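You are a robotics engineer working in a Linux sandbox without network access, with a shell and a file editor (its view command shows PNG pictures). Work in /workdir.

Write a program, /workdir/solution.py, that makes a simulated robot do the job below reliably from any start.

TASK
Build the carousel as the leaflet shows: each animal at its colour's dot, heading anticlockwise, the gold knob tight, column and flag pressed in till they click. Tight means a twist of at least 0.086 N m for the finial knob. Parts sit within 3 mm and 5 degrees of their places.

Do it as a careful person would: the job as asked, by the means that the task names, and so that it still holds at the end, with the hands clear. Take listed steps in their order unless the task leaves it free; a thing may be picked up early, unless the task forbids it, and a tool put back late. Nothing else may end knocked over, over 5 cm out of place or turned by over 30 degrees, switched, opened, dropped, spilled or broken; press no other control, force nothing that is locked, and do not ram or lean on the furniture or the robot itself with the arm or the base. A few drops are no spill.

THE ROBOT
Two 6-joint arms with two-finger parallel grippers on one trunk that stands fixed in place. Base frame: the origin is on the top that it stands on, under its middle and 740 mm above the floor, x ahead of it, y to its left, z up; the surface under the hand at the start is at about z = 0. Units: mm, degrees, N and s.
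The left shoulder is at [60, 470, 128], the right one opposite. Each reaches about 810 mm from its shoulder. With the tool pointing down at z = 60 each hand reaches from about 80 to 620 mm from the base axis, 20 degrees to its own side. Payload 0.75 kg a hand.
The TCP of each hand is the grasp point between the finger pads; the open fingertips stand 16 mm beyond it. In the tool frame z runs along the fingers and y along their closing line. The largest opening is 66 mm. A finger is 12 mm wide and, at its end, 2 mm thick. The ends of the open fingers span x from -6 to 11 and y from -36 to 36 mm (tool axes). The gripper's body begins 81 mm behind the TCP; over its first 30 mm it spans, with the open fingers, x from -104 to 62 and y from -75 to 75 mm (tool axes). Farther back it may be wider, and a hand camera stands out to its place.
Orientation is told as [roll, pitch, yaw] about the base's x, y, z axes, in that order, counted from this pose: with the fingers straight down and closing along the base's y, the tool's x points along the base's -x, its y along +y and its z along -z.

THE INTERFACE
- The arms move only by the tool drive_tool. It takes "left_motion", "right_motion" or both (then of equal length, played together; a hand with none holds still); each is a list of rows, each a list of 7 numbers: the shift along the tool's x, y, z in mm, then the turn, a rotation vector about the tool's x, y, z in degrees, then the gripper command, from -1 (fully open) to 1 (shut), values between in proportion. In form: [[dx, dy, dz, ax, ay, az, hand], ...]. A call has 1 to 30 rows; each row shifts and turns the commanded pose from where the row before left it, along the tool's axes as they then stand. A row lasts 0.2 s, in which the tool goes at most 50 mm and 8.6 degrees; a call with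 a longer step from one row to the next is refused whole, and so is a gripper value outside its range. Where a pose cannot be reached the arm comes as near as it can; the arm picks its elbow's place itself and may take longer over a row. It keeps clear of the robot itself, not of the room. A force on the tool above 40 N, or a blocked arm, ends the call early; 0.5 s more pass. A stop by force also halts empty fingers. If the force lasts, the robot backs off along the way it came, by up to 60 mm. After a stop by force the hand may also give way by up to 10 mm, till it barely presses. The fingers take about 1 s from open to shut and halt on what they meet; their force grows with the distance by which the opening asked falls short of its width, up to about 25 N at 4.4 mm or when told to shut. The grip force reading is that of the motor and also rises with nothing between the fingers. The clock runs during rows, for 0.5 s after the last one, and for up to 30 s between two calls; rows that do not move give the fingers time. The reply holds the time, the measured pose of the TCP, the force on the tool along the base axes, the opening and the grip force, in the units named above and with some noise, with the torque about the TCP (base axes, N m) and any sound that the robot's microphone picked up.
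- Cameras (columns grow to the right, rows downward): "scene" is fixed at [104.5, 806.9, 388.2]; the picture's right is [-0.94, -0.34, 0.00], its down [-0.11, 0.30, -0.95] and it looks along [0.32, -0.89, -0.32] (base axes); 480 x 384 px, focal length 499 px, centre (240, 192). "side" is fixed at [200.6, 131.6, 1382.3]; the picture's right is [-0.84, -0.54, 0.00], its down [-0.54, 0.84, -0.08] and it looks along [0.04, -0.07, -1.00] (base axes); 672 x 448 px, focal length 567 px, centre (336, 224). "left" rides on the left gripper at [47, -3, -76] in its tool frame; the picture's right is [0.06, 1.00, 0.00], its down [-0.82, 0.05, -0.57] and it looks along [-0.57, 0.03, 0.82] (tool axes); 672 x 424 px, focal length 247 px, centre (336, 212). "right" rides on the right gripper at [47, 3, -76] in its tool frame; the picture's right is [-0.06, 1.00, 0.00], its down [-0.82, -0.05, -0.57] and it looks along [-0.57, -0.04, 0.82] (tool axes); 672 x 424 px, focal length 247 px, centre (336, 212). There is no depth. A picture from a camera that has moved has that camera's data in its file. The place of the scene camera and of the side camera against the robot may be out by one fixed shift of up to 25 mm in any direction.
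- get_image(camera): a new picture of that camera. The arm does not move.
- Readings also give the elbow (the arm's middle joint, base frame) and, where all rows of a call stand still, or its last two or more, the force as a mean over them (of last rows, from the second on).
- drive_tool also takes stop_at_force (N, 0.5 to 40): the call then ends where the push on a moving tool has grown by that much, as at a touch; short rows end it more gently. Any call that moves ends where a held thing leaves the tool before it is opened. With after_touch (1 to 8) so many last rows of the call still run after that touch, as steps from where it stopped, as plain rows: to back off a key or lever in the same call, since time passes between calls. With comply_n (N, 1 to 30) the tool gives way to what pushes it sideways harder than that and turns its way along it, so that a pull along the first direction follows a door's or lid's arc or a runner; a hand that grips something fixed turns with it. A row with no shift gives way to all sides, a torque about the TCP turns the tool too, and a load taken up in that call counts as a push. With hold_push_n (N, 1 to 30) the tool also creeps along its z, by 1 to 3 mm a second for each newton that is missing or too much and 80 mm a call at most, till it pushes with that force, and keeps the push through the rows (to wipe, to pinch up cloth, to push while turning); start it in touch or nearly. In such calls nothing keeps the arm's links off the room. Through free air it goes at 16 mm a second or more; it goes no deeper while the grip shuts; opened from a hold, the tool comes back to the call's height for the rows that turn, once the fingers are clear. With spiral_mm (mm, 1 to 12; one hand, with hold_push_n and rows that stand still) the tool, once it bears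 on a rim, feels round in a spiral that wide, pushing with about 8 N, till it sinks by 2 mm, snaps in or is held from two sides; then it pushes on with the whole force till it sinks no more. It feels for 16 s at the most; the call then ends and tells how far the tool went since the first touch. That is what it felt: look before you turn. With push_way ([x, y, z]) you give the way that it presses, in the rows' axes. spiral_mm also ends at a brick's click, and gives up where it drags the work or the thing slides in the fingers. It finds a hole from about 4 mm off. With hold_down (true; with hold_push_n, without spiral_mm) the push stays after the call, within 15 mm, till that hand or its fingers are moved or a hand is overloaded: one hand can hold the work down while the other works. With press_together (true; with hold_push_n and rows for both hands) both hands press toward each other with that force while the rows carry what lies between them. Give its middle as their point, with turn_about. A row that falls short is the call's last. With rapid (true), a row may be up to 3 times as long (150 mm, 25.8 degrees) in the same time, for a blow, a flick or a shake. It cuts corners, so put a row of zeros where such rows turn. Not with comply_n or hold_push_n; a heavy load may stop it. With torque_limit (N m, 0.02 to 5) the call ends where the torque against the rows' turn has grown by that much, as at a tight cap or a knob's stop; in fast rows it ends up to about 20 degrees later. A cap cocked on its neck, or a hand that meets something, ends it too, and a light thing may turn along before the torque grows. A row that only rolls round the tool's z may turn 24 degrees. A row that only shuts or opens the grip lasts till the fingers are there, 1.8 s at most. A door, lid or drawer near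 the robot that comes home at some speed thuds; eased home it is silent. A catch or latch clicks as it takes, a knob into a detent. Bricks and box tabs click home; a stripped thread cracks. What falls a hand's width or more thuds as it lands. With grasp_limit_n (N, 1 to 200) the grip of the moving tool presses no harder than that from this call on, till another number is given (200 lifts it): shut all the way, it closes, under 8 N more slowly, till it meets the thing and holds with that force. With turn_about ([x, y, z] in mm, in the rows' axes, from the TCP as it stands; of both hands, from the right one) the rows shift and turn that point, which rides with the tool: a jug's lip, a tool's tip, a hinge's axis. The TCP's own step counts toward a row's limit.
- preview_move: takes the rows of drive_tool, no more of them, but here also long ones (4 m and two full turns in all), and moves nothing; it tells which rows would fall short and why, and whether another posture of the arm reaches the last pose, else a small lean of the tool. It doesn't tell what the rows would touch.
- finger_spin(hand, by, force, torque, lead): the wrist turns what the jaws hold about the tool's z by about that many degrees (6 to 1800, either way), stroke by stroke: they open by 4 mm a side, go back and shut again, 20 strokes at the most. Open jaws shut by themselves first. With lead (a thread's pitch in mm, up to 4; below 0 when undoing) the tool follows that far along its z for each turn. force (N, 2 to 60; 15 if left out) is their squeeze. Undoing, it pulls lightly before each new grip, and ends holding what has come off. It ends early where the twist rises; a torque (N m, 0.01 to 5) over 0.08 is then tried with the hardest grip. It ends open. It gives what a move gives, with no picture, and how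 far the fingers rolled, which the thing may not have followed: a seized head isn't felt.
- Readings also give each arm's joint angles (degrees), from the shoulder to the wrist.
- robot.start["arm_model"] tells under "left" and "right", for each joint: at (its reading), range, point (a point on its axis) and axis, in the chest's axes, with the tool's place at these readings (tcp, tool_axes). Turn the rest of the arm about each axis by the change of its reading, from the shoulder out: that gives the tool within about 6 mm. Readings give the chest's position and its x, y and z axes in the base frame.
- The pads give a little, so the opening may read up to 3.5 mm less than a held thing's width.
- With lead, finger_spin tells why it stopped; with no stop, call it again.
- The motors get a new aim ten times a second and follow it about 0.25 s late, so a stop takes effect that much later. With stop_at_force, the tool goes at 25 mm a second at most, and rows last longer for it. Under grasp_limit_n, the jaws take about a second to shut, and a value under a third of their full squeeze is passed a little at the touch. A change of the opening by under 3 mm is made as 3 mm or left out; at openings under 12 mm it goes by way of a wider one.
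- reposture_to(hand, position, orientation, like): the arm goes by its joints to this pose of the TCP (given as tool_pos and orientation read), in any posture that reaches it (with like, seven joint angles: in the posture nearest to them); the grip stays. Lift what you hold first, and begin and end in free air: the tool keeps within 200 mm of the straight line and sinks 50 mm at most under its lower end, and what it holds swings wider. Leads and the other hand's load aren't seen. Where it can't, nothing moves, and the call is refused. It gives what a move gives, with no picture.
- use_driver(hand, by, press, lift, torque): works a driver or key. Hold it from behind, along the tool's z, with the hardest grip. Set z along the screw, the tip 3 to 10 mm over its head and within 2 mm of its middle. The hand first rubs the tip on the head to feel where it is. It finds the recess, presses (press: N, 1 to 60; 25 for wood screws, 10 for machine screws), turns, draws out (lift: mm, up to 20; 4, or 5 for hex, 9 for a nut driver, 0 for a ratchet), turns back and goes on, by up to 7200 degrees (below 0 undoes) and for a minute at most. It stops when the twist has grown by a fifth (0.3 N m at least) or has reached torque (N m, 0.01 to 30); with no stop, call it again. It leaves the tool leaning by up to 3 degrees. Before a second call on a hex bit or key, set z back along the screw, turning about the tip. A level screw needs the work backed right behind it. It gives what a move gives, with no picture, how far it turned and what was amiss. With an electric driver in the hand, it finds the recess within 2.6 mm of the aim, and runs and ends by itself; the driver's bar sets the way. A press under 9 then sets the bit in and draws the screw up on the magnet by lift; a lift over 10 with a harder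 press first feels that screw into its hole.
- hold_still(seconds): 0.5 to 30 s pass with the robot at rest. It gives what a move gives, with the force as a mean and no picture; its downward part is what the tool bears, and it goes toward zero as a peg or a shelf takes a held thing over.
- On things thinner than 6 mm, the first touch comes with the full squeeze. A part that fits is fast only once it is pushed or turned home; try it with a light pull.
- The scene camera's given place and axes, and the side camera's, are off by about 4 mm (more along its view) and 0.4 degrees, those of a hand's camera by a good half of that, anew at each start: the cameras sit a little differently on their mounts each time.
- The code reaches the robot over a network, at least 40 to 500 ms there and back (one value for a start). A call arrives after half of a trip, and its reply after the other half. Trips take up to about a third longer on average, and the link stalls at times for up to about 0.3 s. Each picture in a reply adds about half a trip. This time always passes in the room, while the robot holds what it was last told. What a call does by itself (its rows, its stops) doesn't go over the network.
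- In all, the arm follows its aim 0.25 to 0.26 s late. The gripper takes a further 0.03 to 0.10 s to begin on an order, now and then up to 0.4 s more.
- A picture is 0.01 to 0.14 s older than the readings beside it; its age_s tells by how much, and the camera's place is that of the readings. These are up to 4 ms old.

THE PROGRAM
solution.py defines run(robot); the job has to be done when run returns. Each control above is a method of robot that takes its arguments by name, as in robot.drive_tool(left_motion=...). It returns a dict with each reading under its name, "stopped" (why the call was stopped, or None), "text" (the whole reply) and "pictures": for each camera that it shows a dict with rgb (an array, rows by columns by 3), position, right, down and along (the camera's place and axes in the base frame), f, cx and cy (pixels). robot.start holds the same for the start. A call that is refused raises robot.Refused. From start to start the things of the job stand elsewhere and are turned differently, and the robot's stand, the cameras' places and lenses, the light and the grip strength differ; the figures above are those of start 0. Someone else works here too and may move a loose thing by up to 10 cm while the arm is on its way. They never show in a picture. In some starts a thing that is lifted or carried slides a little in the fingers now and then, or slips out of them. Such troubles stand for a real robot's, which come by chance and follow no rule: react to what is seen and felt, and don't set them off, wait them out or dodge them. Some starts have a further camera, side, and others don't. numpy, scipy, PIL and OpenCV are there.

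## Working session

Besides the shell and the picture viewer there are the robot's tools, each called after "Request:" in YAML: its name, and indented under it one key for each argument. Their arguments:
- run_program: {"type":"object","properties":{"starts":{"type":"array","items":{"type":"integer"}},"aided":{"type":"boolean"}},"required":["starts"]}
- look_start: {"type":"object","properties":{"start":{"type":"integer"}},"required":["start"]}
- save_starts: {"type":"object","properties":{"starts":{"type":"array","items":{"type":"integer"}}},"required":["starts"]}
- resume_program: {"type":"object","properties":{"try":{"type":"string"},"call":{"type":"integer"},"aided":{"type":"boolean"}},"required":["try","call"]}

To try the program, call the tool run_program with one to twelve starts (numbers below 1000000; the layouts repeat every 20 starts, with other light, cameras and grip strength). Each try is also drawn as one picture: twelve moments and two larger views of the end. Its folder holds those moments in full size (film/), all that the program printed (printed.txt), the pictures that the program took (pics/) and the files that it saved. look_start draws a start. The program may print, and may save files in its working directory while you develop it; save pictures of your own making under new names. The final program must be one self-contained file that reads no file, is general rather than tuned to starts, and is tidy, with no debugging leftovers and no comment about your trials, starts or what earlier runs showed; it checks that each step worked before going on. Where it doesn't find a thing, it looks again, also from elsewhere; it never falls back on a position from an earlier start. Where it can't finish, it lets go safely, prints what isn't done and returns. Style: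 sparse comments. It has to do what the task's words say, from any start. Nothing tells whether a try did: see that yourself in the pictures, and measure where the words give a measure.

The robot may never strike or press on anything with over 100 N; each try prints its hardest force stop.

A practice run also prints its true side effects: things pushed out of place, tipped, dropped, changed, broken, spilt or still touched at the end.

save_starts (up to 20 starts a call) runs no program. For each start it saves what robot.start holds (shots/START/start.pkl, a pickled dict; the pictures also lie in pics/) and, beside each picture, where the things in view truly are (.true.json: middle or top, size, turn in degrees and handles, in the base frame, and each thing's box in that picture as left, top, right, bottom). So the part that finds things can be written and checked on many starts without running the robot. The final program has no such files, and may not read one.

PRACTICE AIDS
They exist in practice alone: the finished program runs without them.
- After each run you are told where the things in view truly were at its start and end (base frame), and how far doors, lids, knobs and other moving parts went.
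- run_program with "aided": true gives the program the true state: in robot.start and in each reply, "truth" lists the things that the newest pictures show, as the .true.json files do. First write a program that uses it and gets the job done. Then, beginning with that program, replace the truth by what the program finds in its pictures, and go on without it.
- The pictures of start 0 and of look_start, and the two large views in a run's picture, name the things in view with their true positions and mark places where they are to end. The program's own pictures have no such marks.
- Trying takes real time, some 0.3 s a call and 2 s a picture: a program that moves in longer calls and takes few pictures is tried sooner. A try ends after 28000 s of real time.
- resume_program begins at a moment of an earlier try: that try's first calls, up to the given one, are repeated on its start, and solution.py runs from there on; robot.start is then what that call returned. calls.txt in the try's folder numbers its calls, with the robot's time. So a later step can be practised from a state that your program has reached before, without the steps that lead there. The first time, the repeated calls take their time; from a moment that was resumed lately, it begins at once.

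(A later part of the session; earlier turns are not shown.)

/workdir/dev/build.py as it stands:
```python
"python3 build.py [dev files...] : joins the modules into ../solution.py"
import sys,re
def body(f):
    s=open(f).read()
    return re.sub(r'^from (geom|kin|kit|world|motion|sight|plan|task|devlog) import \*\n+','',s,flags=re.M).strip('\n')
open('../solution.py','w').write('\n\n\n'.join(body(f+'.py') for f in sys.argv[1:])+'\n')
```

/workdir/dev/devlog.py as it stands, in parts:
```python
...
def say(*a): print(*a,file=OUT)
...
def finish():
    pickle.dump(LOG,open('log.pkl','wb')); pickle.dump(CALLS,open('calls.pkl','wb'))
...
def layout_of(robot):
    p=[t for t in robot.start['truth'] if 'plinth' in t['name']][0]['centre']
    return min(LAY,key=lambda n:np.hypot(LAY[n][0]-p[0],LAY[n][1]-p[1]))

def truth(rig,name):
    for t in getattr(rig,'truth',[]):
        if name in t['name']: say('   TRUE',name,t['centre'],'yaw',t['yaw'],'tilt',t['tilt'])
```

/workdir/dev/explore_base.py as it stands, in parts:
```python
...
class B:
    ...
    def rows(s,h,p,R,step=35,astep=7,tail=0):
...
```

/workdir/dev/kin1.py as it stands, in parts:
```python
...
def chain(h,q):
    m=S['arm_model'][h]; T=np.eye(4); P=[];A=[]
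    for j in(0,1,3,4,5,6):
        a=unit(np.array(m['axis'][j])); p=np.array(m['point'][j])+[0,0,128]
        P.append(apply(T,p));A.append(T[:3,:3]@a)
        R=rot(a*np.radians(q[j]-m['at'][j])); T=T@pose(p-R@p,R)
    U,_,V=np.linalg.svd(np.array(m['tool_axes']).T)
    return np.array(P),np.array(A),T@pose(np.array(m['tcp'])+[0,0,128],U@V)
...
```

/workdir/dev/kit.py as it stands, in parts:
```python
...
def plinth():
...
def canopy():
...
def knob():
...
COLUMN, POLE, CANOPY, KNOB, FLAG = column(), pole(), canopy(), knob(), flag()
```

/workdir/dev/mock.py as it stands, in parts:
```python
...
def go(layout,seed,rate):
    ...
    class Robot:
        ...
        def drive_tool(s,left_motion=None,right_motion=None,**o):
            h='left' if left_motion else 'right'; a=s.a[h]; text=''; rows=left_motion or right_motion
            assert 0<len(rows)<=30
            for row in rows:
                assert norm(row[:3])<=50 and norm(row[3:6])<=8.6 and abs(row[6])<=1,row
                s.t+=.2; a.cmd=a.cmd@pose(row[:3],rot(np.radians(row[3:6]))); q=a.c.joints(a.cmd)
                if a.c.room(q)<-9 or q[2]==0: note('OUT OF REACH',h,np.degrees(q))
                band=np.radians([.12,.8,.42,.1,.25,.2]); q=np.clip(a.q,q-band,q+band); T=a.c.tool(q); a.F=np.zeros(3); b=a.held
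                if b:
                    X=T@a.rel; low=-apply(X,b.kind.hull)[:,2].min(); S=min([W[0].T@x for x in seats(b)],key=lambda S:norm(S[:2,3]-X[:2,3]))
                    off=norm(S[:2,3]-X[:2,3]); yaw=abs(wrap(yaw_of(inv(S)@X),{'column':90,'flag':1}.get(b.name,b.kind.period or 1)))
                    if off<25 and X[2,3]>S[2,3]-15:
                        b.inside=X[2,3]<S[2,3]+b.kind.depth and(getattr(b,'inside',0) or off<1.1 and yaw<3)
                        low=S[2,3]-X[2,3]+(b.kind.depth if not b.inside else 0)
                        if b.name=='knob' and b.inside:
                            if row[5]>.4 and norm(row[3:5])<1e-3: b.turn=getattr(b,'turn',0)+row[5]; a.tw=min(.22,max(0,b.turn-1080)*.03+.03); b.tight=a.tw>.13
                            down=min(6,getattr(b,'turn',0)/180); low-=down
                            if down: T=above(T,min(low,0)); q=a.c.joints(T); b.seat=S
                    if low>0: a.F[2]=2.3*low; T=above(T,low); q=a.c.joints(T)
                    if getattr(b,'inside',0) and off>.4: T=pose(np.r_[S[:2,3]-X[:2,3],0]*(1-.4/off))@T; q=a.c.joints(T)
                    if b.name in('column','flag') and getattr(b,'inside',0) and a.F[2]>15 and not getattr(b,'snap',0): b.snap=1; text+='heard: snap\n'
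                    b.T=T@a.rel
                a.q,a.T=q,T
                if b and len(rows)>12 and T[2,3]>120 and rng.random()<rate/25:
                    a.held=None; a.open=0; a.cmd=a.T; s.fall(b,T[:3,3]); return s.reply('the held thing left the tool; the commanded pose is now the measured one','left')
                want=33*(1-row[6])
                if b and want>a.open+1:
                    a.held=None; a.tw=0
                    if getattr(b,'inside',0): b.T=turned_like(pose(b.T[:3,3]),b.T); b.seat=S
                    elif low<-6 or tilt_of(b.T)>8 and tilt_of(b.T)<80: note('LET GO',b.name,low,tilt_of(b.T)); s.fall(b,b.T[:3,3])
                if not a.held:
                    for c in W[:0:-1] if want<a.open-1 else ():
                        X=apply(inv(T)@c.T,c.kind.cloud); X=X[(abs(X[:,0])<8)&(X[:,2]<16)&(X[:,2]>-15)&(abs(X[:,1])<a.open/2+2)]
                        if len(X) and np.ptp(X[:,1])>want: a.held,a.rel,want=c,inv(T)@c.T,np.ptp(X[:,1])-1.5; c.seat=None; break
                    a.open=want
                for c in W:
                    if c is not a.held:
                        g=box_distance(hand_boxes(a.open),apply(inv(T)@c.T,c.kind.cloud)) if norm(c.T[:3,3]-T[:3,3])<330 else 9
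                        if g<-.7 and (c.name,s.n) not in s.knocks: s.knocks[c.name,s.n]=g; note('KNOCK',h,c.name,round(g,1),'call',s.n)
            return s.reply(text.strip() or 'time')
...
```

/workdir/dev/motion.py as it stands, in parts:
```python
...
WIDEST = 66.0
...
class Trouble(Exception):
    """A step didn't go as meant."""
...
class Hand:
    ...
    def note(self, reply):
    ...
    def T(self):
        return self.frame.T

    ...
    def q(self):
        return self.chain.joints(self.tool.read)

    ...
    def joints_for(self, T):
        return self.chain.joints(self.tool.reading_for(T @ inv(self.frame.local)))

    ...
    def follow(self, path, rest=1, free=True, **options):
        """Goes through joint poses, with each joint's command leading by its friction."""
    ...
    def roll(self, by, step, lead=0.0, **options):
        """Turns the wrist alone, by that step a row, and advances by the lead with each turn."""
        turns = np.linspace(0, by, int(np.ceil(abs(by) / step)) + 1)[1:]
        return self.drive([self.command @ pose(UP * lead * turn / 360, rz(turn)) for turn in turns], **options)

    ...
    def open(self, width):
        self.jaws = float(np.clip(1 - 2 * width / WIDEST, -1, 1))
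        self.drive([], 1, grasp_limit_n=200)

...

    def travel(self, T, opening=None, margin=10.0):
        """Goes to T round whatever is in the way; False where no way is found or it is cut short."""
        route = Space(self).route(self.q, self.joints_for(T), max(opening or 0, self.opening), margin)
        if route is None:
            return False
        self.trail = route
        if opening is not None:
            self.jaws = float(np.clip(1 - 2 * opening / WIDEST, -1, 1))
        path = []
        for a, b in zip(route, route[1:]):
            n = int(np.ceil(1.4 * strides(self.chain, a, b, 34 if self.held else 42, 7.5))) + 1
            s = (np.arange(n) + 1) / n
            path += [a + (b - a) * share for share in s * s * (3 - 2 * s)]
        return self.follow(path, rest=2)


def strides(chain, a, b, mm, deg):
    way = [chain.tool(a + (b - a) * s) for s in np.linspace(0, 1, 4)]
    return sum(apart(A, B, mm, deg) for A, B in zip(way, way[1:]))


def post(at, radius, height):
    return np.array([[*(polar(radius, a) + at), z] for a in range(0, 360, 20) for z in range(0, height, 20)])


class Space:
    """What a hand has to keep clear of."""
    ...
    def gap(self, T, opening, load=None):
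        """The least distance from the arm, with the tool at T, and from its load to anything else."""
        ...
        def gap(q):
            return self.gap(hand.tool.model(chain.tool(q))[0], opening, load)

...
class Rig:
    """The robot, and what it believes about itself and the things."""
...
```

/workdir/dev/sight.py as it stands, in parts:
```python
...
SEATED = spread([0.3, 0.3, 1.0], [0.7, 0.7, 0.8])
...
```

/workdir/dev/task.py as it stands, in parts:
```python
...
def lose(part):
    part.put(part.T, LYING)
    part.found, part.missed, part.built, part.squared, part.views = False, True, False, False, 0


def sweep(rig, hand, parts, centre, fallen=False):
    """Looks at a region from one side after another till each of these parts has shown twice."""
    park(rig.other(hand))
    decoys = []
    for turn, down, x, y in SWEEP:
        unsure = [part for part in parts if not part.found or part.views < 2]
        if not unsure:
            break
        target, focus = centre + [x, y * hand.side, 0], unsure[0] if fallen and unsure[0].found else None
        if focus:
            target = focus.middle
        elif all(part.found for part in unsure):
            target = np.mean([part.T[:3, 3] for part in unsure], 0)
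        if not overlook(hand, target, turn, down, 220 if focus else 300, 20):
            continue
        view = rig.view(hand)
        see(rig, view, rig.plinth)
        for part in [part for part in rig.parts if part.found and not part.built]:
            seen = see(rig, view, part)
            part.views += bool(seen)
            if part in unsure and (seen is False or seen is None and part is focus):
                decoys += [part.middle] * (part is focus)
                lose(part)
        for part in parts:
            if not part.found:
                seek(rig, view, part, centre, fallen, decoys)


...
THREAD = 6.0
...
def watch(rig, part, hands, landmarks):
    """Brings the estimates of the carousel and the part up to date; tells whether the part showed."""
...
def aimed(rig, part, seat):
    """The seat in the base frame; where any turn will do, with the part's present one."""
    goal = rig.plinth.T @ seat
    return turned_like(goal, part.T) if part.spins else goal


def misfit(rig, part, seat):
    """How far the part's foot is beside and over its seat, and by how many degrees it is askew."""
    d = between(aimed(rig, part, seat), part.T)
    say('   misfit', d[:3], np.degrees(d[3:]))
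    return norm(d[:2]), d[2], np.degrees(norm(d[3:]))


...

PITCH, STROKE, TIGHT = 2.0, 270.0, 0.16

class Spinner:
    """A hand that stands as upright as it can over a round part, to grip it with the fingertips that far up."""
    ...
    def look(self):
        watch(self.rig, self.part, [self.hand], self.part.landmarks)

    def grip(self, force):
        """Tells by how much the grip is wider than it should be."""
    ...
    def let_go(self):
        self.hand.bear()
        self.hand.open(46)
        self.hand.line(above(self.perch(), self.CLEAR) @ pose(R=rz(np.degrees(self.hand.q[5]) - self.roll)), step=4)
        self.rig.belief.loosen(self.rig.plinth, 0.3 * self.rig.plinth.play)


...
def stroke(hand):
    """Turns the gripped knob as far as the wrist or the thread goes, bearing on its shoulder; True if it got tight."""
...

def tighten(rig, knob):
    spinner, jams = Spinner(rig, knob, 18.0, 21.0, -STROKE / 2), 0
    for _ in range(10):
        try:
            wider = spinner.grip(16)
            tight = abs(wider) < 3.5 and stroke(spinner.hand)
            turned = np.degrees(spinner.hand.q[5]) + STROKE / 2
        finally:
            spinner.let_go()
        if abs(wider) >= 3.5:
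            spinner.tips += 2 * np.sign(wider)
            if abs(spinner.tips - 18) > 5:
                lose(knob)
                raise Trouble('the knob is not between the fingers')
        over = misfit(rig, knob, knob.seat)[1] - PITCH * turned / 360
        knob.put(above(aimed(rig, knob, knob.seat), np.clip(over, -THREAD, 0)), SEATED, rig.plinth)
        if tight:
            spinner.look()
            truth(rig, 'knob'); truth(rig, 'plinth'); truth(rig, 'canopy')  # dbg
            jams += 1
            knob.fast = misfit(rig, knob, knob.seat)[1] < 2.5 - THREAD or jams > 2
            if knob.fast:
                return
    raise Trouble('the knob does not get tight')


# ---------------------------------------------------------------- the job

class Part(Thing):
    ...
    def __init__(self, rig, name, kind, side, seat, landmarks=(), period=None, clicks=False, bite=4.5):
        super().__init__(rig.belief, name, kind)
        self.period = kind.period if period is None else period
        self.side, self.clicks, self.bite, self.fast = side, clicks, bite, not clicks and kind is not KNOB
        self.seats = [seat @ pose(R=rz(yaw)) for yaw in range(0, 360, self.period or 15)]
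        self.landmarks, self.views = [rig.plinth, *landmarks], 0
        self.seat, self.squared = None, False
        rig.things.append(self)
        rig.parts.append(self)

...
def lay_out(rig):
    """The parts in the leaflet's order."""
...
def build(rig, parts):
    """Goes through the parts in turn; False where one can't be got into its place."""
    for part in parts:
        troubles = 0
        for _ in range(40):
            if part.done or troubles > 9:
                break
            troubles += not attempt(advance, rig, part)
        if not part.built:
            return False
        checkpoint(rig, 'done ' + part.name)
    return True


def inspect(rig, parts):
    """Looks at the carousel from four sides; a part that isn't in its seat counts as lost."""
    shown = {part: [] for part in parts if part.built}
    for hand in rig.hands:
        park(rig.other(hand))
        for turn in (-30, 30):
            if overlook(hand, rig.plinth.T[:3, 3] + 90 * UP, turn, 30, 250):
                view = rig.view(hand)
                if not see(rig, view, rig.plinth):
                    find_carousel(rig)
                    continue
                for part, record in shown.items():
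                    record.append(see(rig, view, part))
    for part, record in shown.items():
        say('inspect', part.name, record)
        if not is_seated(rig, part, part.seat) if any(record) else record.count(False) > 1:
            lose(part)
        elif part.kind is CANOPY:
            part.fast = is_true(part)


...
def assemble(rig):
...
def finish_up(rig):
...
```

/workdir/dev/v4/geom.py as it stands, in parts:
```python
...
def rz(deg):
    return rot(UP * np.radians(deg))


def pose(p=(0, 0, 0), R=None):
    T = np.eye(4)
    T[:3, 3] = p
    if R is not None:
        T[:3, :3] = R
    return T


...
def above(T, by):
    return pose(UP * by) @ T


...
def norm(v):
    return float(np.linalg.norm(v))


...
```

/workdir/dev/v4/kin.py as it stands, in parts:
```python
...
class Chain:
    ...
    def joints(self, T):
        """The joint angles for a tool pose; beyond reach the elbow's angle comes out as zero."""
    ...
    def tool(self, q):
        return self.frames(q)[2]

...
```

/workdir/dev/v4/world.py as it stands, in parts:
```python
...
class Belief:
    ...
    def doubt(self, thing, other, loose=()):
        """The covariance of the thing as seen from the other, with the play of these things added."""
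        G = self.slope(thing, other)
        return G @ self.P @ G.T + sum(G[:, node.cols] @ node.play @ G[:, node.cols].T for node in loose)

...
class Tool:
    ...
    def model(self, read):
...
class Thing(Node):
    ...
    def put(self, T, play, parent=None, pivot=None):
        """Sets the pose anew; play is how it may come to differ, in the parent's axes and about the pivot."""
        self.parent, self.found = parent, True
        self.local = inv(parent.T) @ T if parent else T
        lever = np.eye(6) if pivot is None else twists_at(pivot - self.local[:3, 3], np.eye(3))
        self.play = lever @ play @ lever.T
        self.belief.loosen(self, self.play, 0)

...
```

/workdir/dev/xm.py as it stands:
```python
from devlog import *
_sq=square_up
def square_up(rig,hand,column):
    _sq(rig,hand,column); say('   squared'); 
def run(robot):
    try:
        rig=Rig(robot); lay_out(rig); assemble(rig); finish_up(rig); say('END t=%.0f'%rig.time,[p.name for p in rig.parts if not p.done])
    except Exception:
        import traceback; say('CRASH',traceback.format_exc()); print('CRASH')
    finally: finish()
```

```bash
cd /workdir/dev && python3 - <<'E'
s=open('mock.py').read()
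a=s.index("                        if b.name=='knob' and b.inside:"); b=s.index("                    if low>0: a.F[2]")
s=s[:a]+s[b:]
s=s.replace("""a.F=np.zeros(3); b=a.held
                if b:
""","""a.F=np.zeros(3); b=a.held
                if b and getattr(a,'spin',0):
                    low=b.T[2,3]+(15 if b.name=='knob' else 29)+16-T[2,3]
                    if low>0: T=above(T,low); q=a.c.joints(T)
                    turn=row[5]*(norm(row[3:5])<1e-3)
                    if b.name=='canopy': b.T=b.T@pose(R=rz(-turn))
                    else:
                        b.turn=getattr(b,'turn',0)+turn; a.tw=min(.22,max(0,b.turn-1080)*.03+.03); b.tight=a.tw>.13; b.T=above(b.T,b.seat[2,3]-min(6,b.turn/180)-b.T[2,3])
                        if b.tight and not getattr(b,'did',0): b.did=1; W[9].T=W[9].T@pose(R=rz(-4))
                elif b:
""")
s=s.replace("if b and len(rows)>12","if b and not getattr(a,'spin',0) and len(rows)>12")
s=s.replace("""                    if getattr(b,'inside',0): b.T=""","""                    if getattr(a,'spin',0): a.spin=0
                    elif getattr(b,'inside',0): b.T=""")
s=s.replace("np.ptp(X[:,1])-1.5; c.seat=None; break","np.ptp(X[:,1])-1.5; a.spin=c.seat is not None and c.name in('knob','canopy'); c.seat=c.seat if a.spin else None; break")
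s=s.replace("note('KNOCK',h,c.name,round(g,1),'call',s.n)","note('KNOCK',h,c.name,round(g,1),'call',s.n,'row',rows.index(row),len(rows),T[:3,3],np.degrees(q),a.open)")
open('mock.py','w').write(s)
E
cat >> devlog.py <<'E'
_route=Space.route
def route(self,start,goal,opening,margin):
    r=_route(self,start,goal,opening,margin); h=self.hand
    if r is not None:
        G=[self.gap(h.tool.model(h.chain.tool(a+(b-a)*s))[0],opening) for a,b in zip(r,r[1:]) for s in np.linspace(0,1,40)]
        if min(G)<min(G[0],G[-1],margin)-4: say('   TIGHT ROUTE',h.name,len(r),'%.1f ends %.1f %.1f'%(min(G),G[0],G[-1]))
    return r
Space.route=route
E
python3 build.py geom kin kit world motion sight plan task devlog xm && export OMP_NUM_THREADS=1 OPENBLAS_NUM_THREADS=1 && (python3 mock.py 2 & python3 mock.py 17; wait); grep -h "TIGHT ROUTE\|canopy turned\|true up" /tmp/mock/{2,17}_0/out.txt
```

```text
not done: canopy (in place, but not fast)
layout 2 seed 0 t=1403 calls 793 cpu 162 seated 12 fast 3 knocks 0
     stance knob left 3
     stance canopy left 0
     TROUBLE the carousel is not where it was
     stance canopy left 0
     TROUBLE the carousel is not where it was
     stance canopy left 0
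     TROUBLE the carousel is not where it was
     stance canopy left 0
not done: canopy (in place, but not fast)
layout 17 seed 0 t=1536 calls 829 cpu 243 seated 12 fast 3 knocks 1
     MOCK KNOCK right column -1.0 call 161 row 0 15 [358.35 -75.16 114.22] [ 56.59  29.34  78.53 -11.08  55.41  32.36] 66.0
     stance knob right 5
     stance canopy right 1
     TROUBLE the carousel is not where it was
     stance canopy right 1
     TROUBLE the carousel is not where it was
     stance canopy right 1
     TROUBLE the carousel is not where it was
   canopy turned -0.2
   canopy turned -4.2
   canopy turned -0.1
   canopy turned -4.1
```

```bash
cd /workdir/dev && cat > ed.py <<'E'
def sub(f,a,b):
    s=open(f).read(); assert s.count(a)==1,(f,a,s.count(a)); open(f,'w').write(s.replace(a,b))
def between(f,start,end,new):
    s=open(f).read(); i=s.index(start); j=s.index(end,i); open(f,'w').write(s[:i]+new+s[j:])
E
python3 - <<'E'
from ed import *
between('motion.py','    def travel(self','def strides','''    def travel(self, T, opening=None, margin=10.0):
        """Goes to T round whatever is in the way; False where no way is found or it is cut short."""
        space, wide = Space(self), max(opening or 0, self.opening)
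        cramped = space.gap(self.T, wide) < 6
        route = space.route(self.q, self.joints_for(T), self.opening if cramped else wide, margin)
        if route is None:
            return False
        self.trail, path = route, []
        for a, b in zip(route, route[1:]):
            n = int(np.ceil(1.4 * strides(self.chain, a, b, 34 if self.held else 42, 7.5))) + 1
            s = (np.arange(n) + 1) / n
            path += [a + (b - a) * share for share in s * s * (3 - 2 * s)]
        if opening and not cramped:
            self.jaws = jaws_for(opening)
        arrived = self.follow(path, rest=2)
        if opening and cramped and arrived:
            self.open(opening)
        return arrived


def jaws_for(opening):
    return float(np.clip(1 - 2 * opening / WIDEST, -1, 1))


''')
sub('motion.py',"        self.jaws = float(np.clip(1 - 2 * width / WIDEST, -1, 1))","        self.jaws = jaws_for(width)")
sub('task.py',"watch(self.rig, self.part, [self.hand], self.part.landmarks)","watch(self.rig, self.rig.knob, [self.hand], self.rig.knob.landmarks)")
E
python3 build.py geom kin kit world motion sight plan task devlog xm && export OMP_NUM_THREADS=1 OPENBLAS_NUM_THREADS=1 && (python3 mock.py 2,10 & python3 mock.py 17,8; wait); grep -h "TIGHT ROUTE\|canopy turned\|true up" /tmp/mock/{2,17,10,8}_0/out.txt | paste -s
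```

```text
not done: canopy (in place, but not fast)
layout 2 seed 0 t=1557 calls 947 cpu 160 seated 12 fast 3 knocks 10
     stance knob left 3
     stance canopy left 0
     MOCK KNOCK left canopy -2.7 call 725 row 0 1 [362.82  26.65 174.83] [-55.67  52.62  25.67   0.   101.71  -0.02] 28.272887668376573
     TROUBLE the canopy is not between the fingers
     stance canopy left 0
     MOCK KNOCK left canopy -2.7 call 742 row 0 1 [362.82  26.65 174.83] [-55.67  52.63  25.67   0.   101.71  -0.01] 28.272975652735685
     TROUBLE the canopy is not between the fingers
     stance canopy left 0
not done: canopy (in place, but not fast)
layout 17 seed 0 t=1616 calls 965 cpu 244 seated 12 fast 3 knocks 10
     stance knob right 5
     stance canopy right 1
     MOCK KNOCK right canopy -2.7 call 743 row 0 1 [351.66 -12.55 174.85] [ 57.48  53.56  23.94  -0.   101.49  -0.01] 28.07857281596729
     TROUBLE the canopy is not between the fingers
     stance canopy right 1
     MOCK KNOCK right canopy -2.7 call 760 row 0 1 [351.66 -12.55 174.85] [ 57.48  53.56  23.94  -0.   101.49  -0.01] 28.07858465308497
     TROUBLE the canopy is not between the fingers
     stance canopy right 1
not done: canopy (in place, but not fast)
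layout 10 seed 0 t=1565 calls 958 cpu 184 seated 12 fast 3 knocks 10
     stance knob right 0
     stance canopy right 0
     MOCK KNOCK right canopy -2.7 call 727 row 0 1 [247.86 -52.39 174.47] [65.78 31.08 61.91  0.   86.9   0.01] 28.288991226617853
     TROUBLE the canopy is not between the fingers
     stance canopy right 0
     MOCK KNOCK right canopy -2.7 call 745 row 0 1 [247.86 -52.39 174.47] [65.78 31.08 61.91  0.   86.9   0.01] 28.288994700803347
     TROUBLE the canopy is not between the fingers
     stance canopy right 0
not done: canopy (in place, but not fast)
layout 8 seed 0 t=1537 calls 945 cpu 162 seated 12 fast 3 knocks 10
     stance knob left 4
     stance canopy left 0
     MOCK KNOCK left canopy -2.6 call 722 row 0 1 [352.8   14.67 174.84] [-57.26  54.65  21.93   0.   103.41   0.  ] 28.29407858437284
     TROUBLE the canopy is not between the fingers
     stance canopy left 0
     MOCK KNOCK left canopy -2.6 call 739 row 0 1 [352.8   14.67 174.84] [-57.26  54.65  21.93   0.   103.42   0.  ] 28.29410086210454
     TROUBLE the canopy is not between the fingers
     stance canopy left 0
   canopy turned -0.2	   canopy turned -4.2	   canopy turned -0.1	   canopy turned -4.1	   canopy turned -0.2	   canopy turned -4.1	   canopy turned 0.2	   canopy turned -3.8
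```

```bash
cd /workdir/dev && python3 - <<'E'
from ed import *
sub('mock.py',"for c in W[:0:-1] if want<a.open-1 else ():","for c in (W[9:10] if T[2,3]<180 else [])+W[:0:-1] if want<a.open-1 else ():")
open('x11.py','w').write('''from devlog import *
_sq=square_up
def square_up(rig,hand,column):
    _sq(rig,hand,column); say('   squared')
_tighten=tighten
def tighten(rig,knob):
    _tighten(rig,knob)
    if getattr(rig,'lab',0): return
    rig.lab=1; L=layout_of(rig.robot)
    if L in (0,15,18):
        say('LAB crank'); s=Spinner(rig,knob,7.0,28,0.0); h=s.hand; s.grip(200)
        for i in range(12):
            h.roll(3,3,rest=2); say('LAB crank %.1f twist %.2f'%(np.degrees(h.q[5]),h.twist),h.force)
        s.let_go(); s.look(); truth(rig,'knob'); truth(rig,'plinth'); truth(rig,'canopy')
    if L in (1,4,16):
        say('LAB turn'); s=Spinner(rig,rig.canopy,33.0,32.5,0.0); h=s.hand; s.grip(12)
        for i in range(4):
            h.roll(1,1,rest=2); say('LAB turn %.1f twist %.2f'%(np.degrees(h.q[5]),h.twist),h.force)
        s.let_go(); s.look(); truth(rig,'knob'); truth(rig,'plinth'); truth(rig,'canopy')
def run(robot):
    try:
        rig=Rig(robot); lay_out(rig); assemble(rig); finish_up(rig); say('END t=%.0f'%rig.time,[p.name for p in rig.parts if not p.done])
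    except Exception:
        import traceback; say('CRASH',traceback.format_exc()); print('CRASH')
    finally: finish()
''')
E
python3 build.py geom kin kit world motion sight plan task devlog x11 && export OMP_NUM_THREADS=1 OPENBLAS_NUM_THREADS=1 && (python3 mock.py 0 & python3 mock.py 1; wait); grep -h "TIGHT ROUTE\|canopy turned\|true up" /tmp/mock/{0,1}_0/out.txt | paste -s
```

```text
not done: canopy, flag
layout 1 seed 0 t=1339 calls 777 cpu 152 seated 11 fast 2 knocks 0
     stance knob left 0
     stance canopy left 0
     TROUBLE the canopy does not show in the hand
     TROUBLE the canopy does not show in the hand
     TROUBLE the canopy does not show in the hand
     TROUBLE the canopy does not show in the hand
     TROUBLE the canopy does not show in the hand
     TROUBLE the canopy does not show in the hand
the carousel is built
layout 0 seed 0 t=1425 calls 833 cpu 153 seated 12 fast 3 knocks 0
     stance knob left 0
     stance knob left 0
     stance canopy left 0
     stance knob left 0
   canopy turned -0.0	   canopy turned -4.0	   true up -4.0 twist 0.00	   canopy turned -0.2	   canopy turned -0.1
```

```bash
cd /workdir/dev && python3 - <<'E'
from ed import *
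sub('task.py',"        watch(self.rig, self.rig.knob, [self.hand], self.rig.knob.landmarks)","        return watch(self.rig, self.rig.knob, [self.hand], self.rig.knob.landmarks)")
between('task.py','def tighten','# ---------------------------------------------------------------- the job','''def tighten(rig, knob):
    spinner, jams = Spinner(rig, knob, NECK, 21.0, -STROKE / 2), 0
    for _ in range(10):
        try:
            wider = spinner.grip(16)
            tight = abs(wider) < 3.5 and stroke(spinner.hand)
            turned = np.degrees(spinner.hand.q[5]) + STROKE / 2
        finally:
            spinner.let_go()
        over = misfit(rig, knob, knob.seat)[1] - PITCH * turned / 360
        knob.put(above(aimed(rig, knob, knob.seat), np.clip(over, -THREAD, 0)), SEATED, rig.plinth)
        if spinner.look() and turned > 90:
            knob.captive = rig.canopy.captive = True
        truth(rig, 'knob'); truth(rig, 'plinth'); truth(rig, 'canopy')  # dbg
        jams += tight
        knob.fast = tight and (misfit(rig, knob, knob.seat)[1] < 2.5 - THREAD or jams > 2)
        if knob.fast:
            return
        spinner.tips += 2 * np.sign(wider) * (abs(wider) >= 3.5)
        if abs(spinner.tips - NECK) > 5:
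            lose(rig.plinth if knob.captive else knob)
            raise Trouble('the knob is not between the fingers')
    raise Trouble('the knob does not get tight')


''')
sub('task.py',"lose(rig.plinth if knob.captive else knob)","doubt(rig, knob)")
sub('task.py',"PITCH, STROKE, TIGHT = 2.0, 270.0, 0.16","PITCH, NECK, STROKE, TIGHT = 2.0, 18.0, 270.0, 0.16")
sub('task.py','''def sweep(rig''','''def doubt(rig, part):
    """Where a part that can't leave the carousel isn't in its place, the carousel itself has to be found anew."""
    if part.captive:
        rig.plinth.found = False
    else:
        lose(part)


def sweep(rig''')
sub('task.py',"self.seat, self.squared = None, False","self.seat, self.squared, self.captive = None, False, False")
sub('task.py','''record.count(False) > 1:
            lose(part)
        elif part.kind is CANOPY:
''','''record.count(False) > 2:
            doubt(rig, part)
        if part.kind is CANOPY and part.built:
''')
sub('task.py','''            if part.done or troubles > 9:''','''            if part.done or troubles > 9:''')
E
python3 build.py geom kin kit world motion sight plan task devlog x11 && export OMP_NUM_THREADS=1 OPENBLAS_NUM_THREADS=1 && (python3 mock.py 19 & python3 mock.py 1; wait); grep -h "TIGHT ROUTE\|canopy turned\|true up" /tmp/mock/{19,1}_0/out.txt | paste -s
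```

```text
the carousel is built
layout 1 seed 0 t=1407 calls 821 cpu 155 seated 12 fast 3 knocks 0
     stance knob left 0
     stance canopy left 0
     stance canopy left 0
     stance knob left 0
the carousel is built
layout 19 seed 0 t=1394 calls 807 cpu 163 seated 12 fast 3 knocks 0
     stance knob left 0
     stance canopy left 0
     stance knob left 0
   canopy turned -0.1	   canopy turned -4.2	   true up -4.2 twist 0.00	   canopy turned -0.2	   canopy turned -0.1	   canopy turned -7.9	   true up 0.0 twist 0.00	   canopy turned 0.0
```

```bash
cd /workdir; ls; ls dev; wc -l dev/*.py solution.py
```

```text
dev
pics
runs
shots
solution.py
start0
brief.sh
build.py
cl.py
cy.py
d1.py
d2.py
d3.py
devlog.py
ed.py
explore_base.py
fitdbg.py
g1.py
g2.py
g3.py
g4.py
geom.py
ins.py
k1.py
k2.py
k3.py
k4.py
k5.py
k6.py
k7.py
k8.py
k9.py
kin.py
kin1.py
kin2.py
kit.py
kit_v1.py
mock.py
mont.py
motion.py
motion_v1.py
off.py
ov.py
p1.py
pg.py
pl1.py
pl2.py
pl3.py
plan.py
refine.py
rend.py
sc.py
sight.py
sight_v1.py
task.py
tr2.py
tru.py
v2
v3
v4
vis0.py
world.py
world_v1.py
x1.py
x10.py
x11.py
x2.py
x3.py
x4.py
x5.py
x6.py
x7.py
x8.py
x9.py
xm.py
z1.py
z2.py
z3.py
zoom.py
     6 dev/build.py
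     8 dev/cl.py
    15 dev/cy.py
    11 dev/d1.py
    14 dev/d2.py
    22 dev/d3.py
    92 dev/devlog.py
     4 dev/ed.py
    55 dev/explore_base.py
    15 dev/fitdbg.py
    11 dev/g1.py
     8 dev/g2.py
     7 dev/g3.py
    12 dev/g4.py
   253 dev/geom.py
    16 dev/ins.py
    13 dev/k1.py
     7 dev/k2.py
    18 dev/k3.py
    13 dev/k4.py
    12 dev/k5.py
    14 dev/k6.py
     9 dev/k7.py
     7 dev/k8.py
    18 dev/k9.py
    45 dev/kin.py
    41 dev/kin1.py
    14 dev/kin2.py
   186 dev/kit.py
   124 dev/kit_v1.py
   129 dev/mock.py
    13 dev/mont.py
   387 dev/motion.py
   316 dev/motion_v1.py
    68 dev/off.py
    17 dev/ov.py
    41 dev/p1.py
    12 dev/pg.py
    14 dev/pl1.py
    60 dev/pl2.py
    36 dev/pl3.py
   114 dev/plan.py
    64 dev/refine.py
    13 dev/rend.py
    33 dev/sc.py
   190 dev/sight.py
    92 dev/sight_v1.py
   735 dev/task.py
    18 dev/tr2.py
    20 dev/tru.py
    73 dev/vis0.py
   361 dev/world.py
   348 dev/world_v1.py
    51 dev/x1.py
    55 dev/x10.py
    25 dev/x11.py
    57 dev/x2.py
    27 dev/x3.py
     9 dev/x4.py
    18 dev/x5.py
    26 dev/x6.py
    21 dev/x7.py
    85 dev/x8.py
    14 dev/x9.py
    10 dev/xm.py
    11 dev/z1.py
    29 dev/z2.py
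    13 dev/z3.py
    12 dev/zoom.py
  2383 solution.py
  7070 total
```

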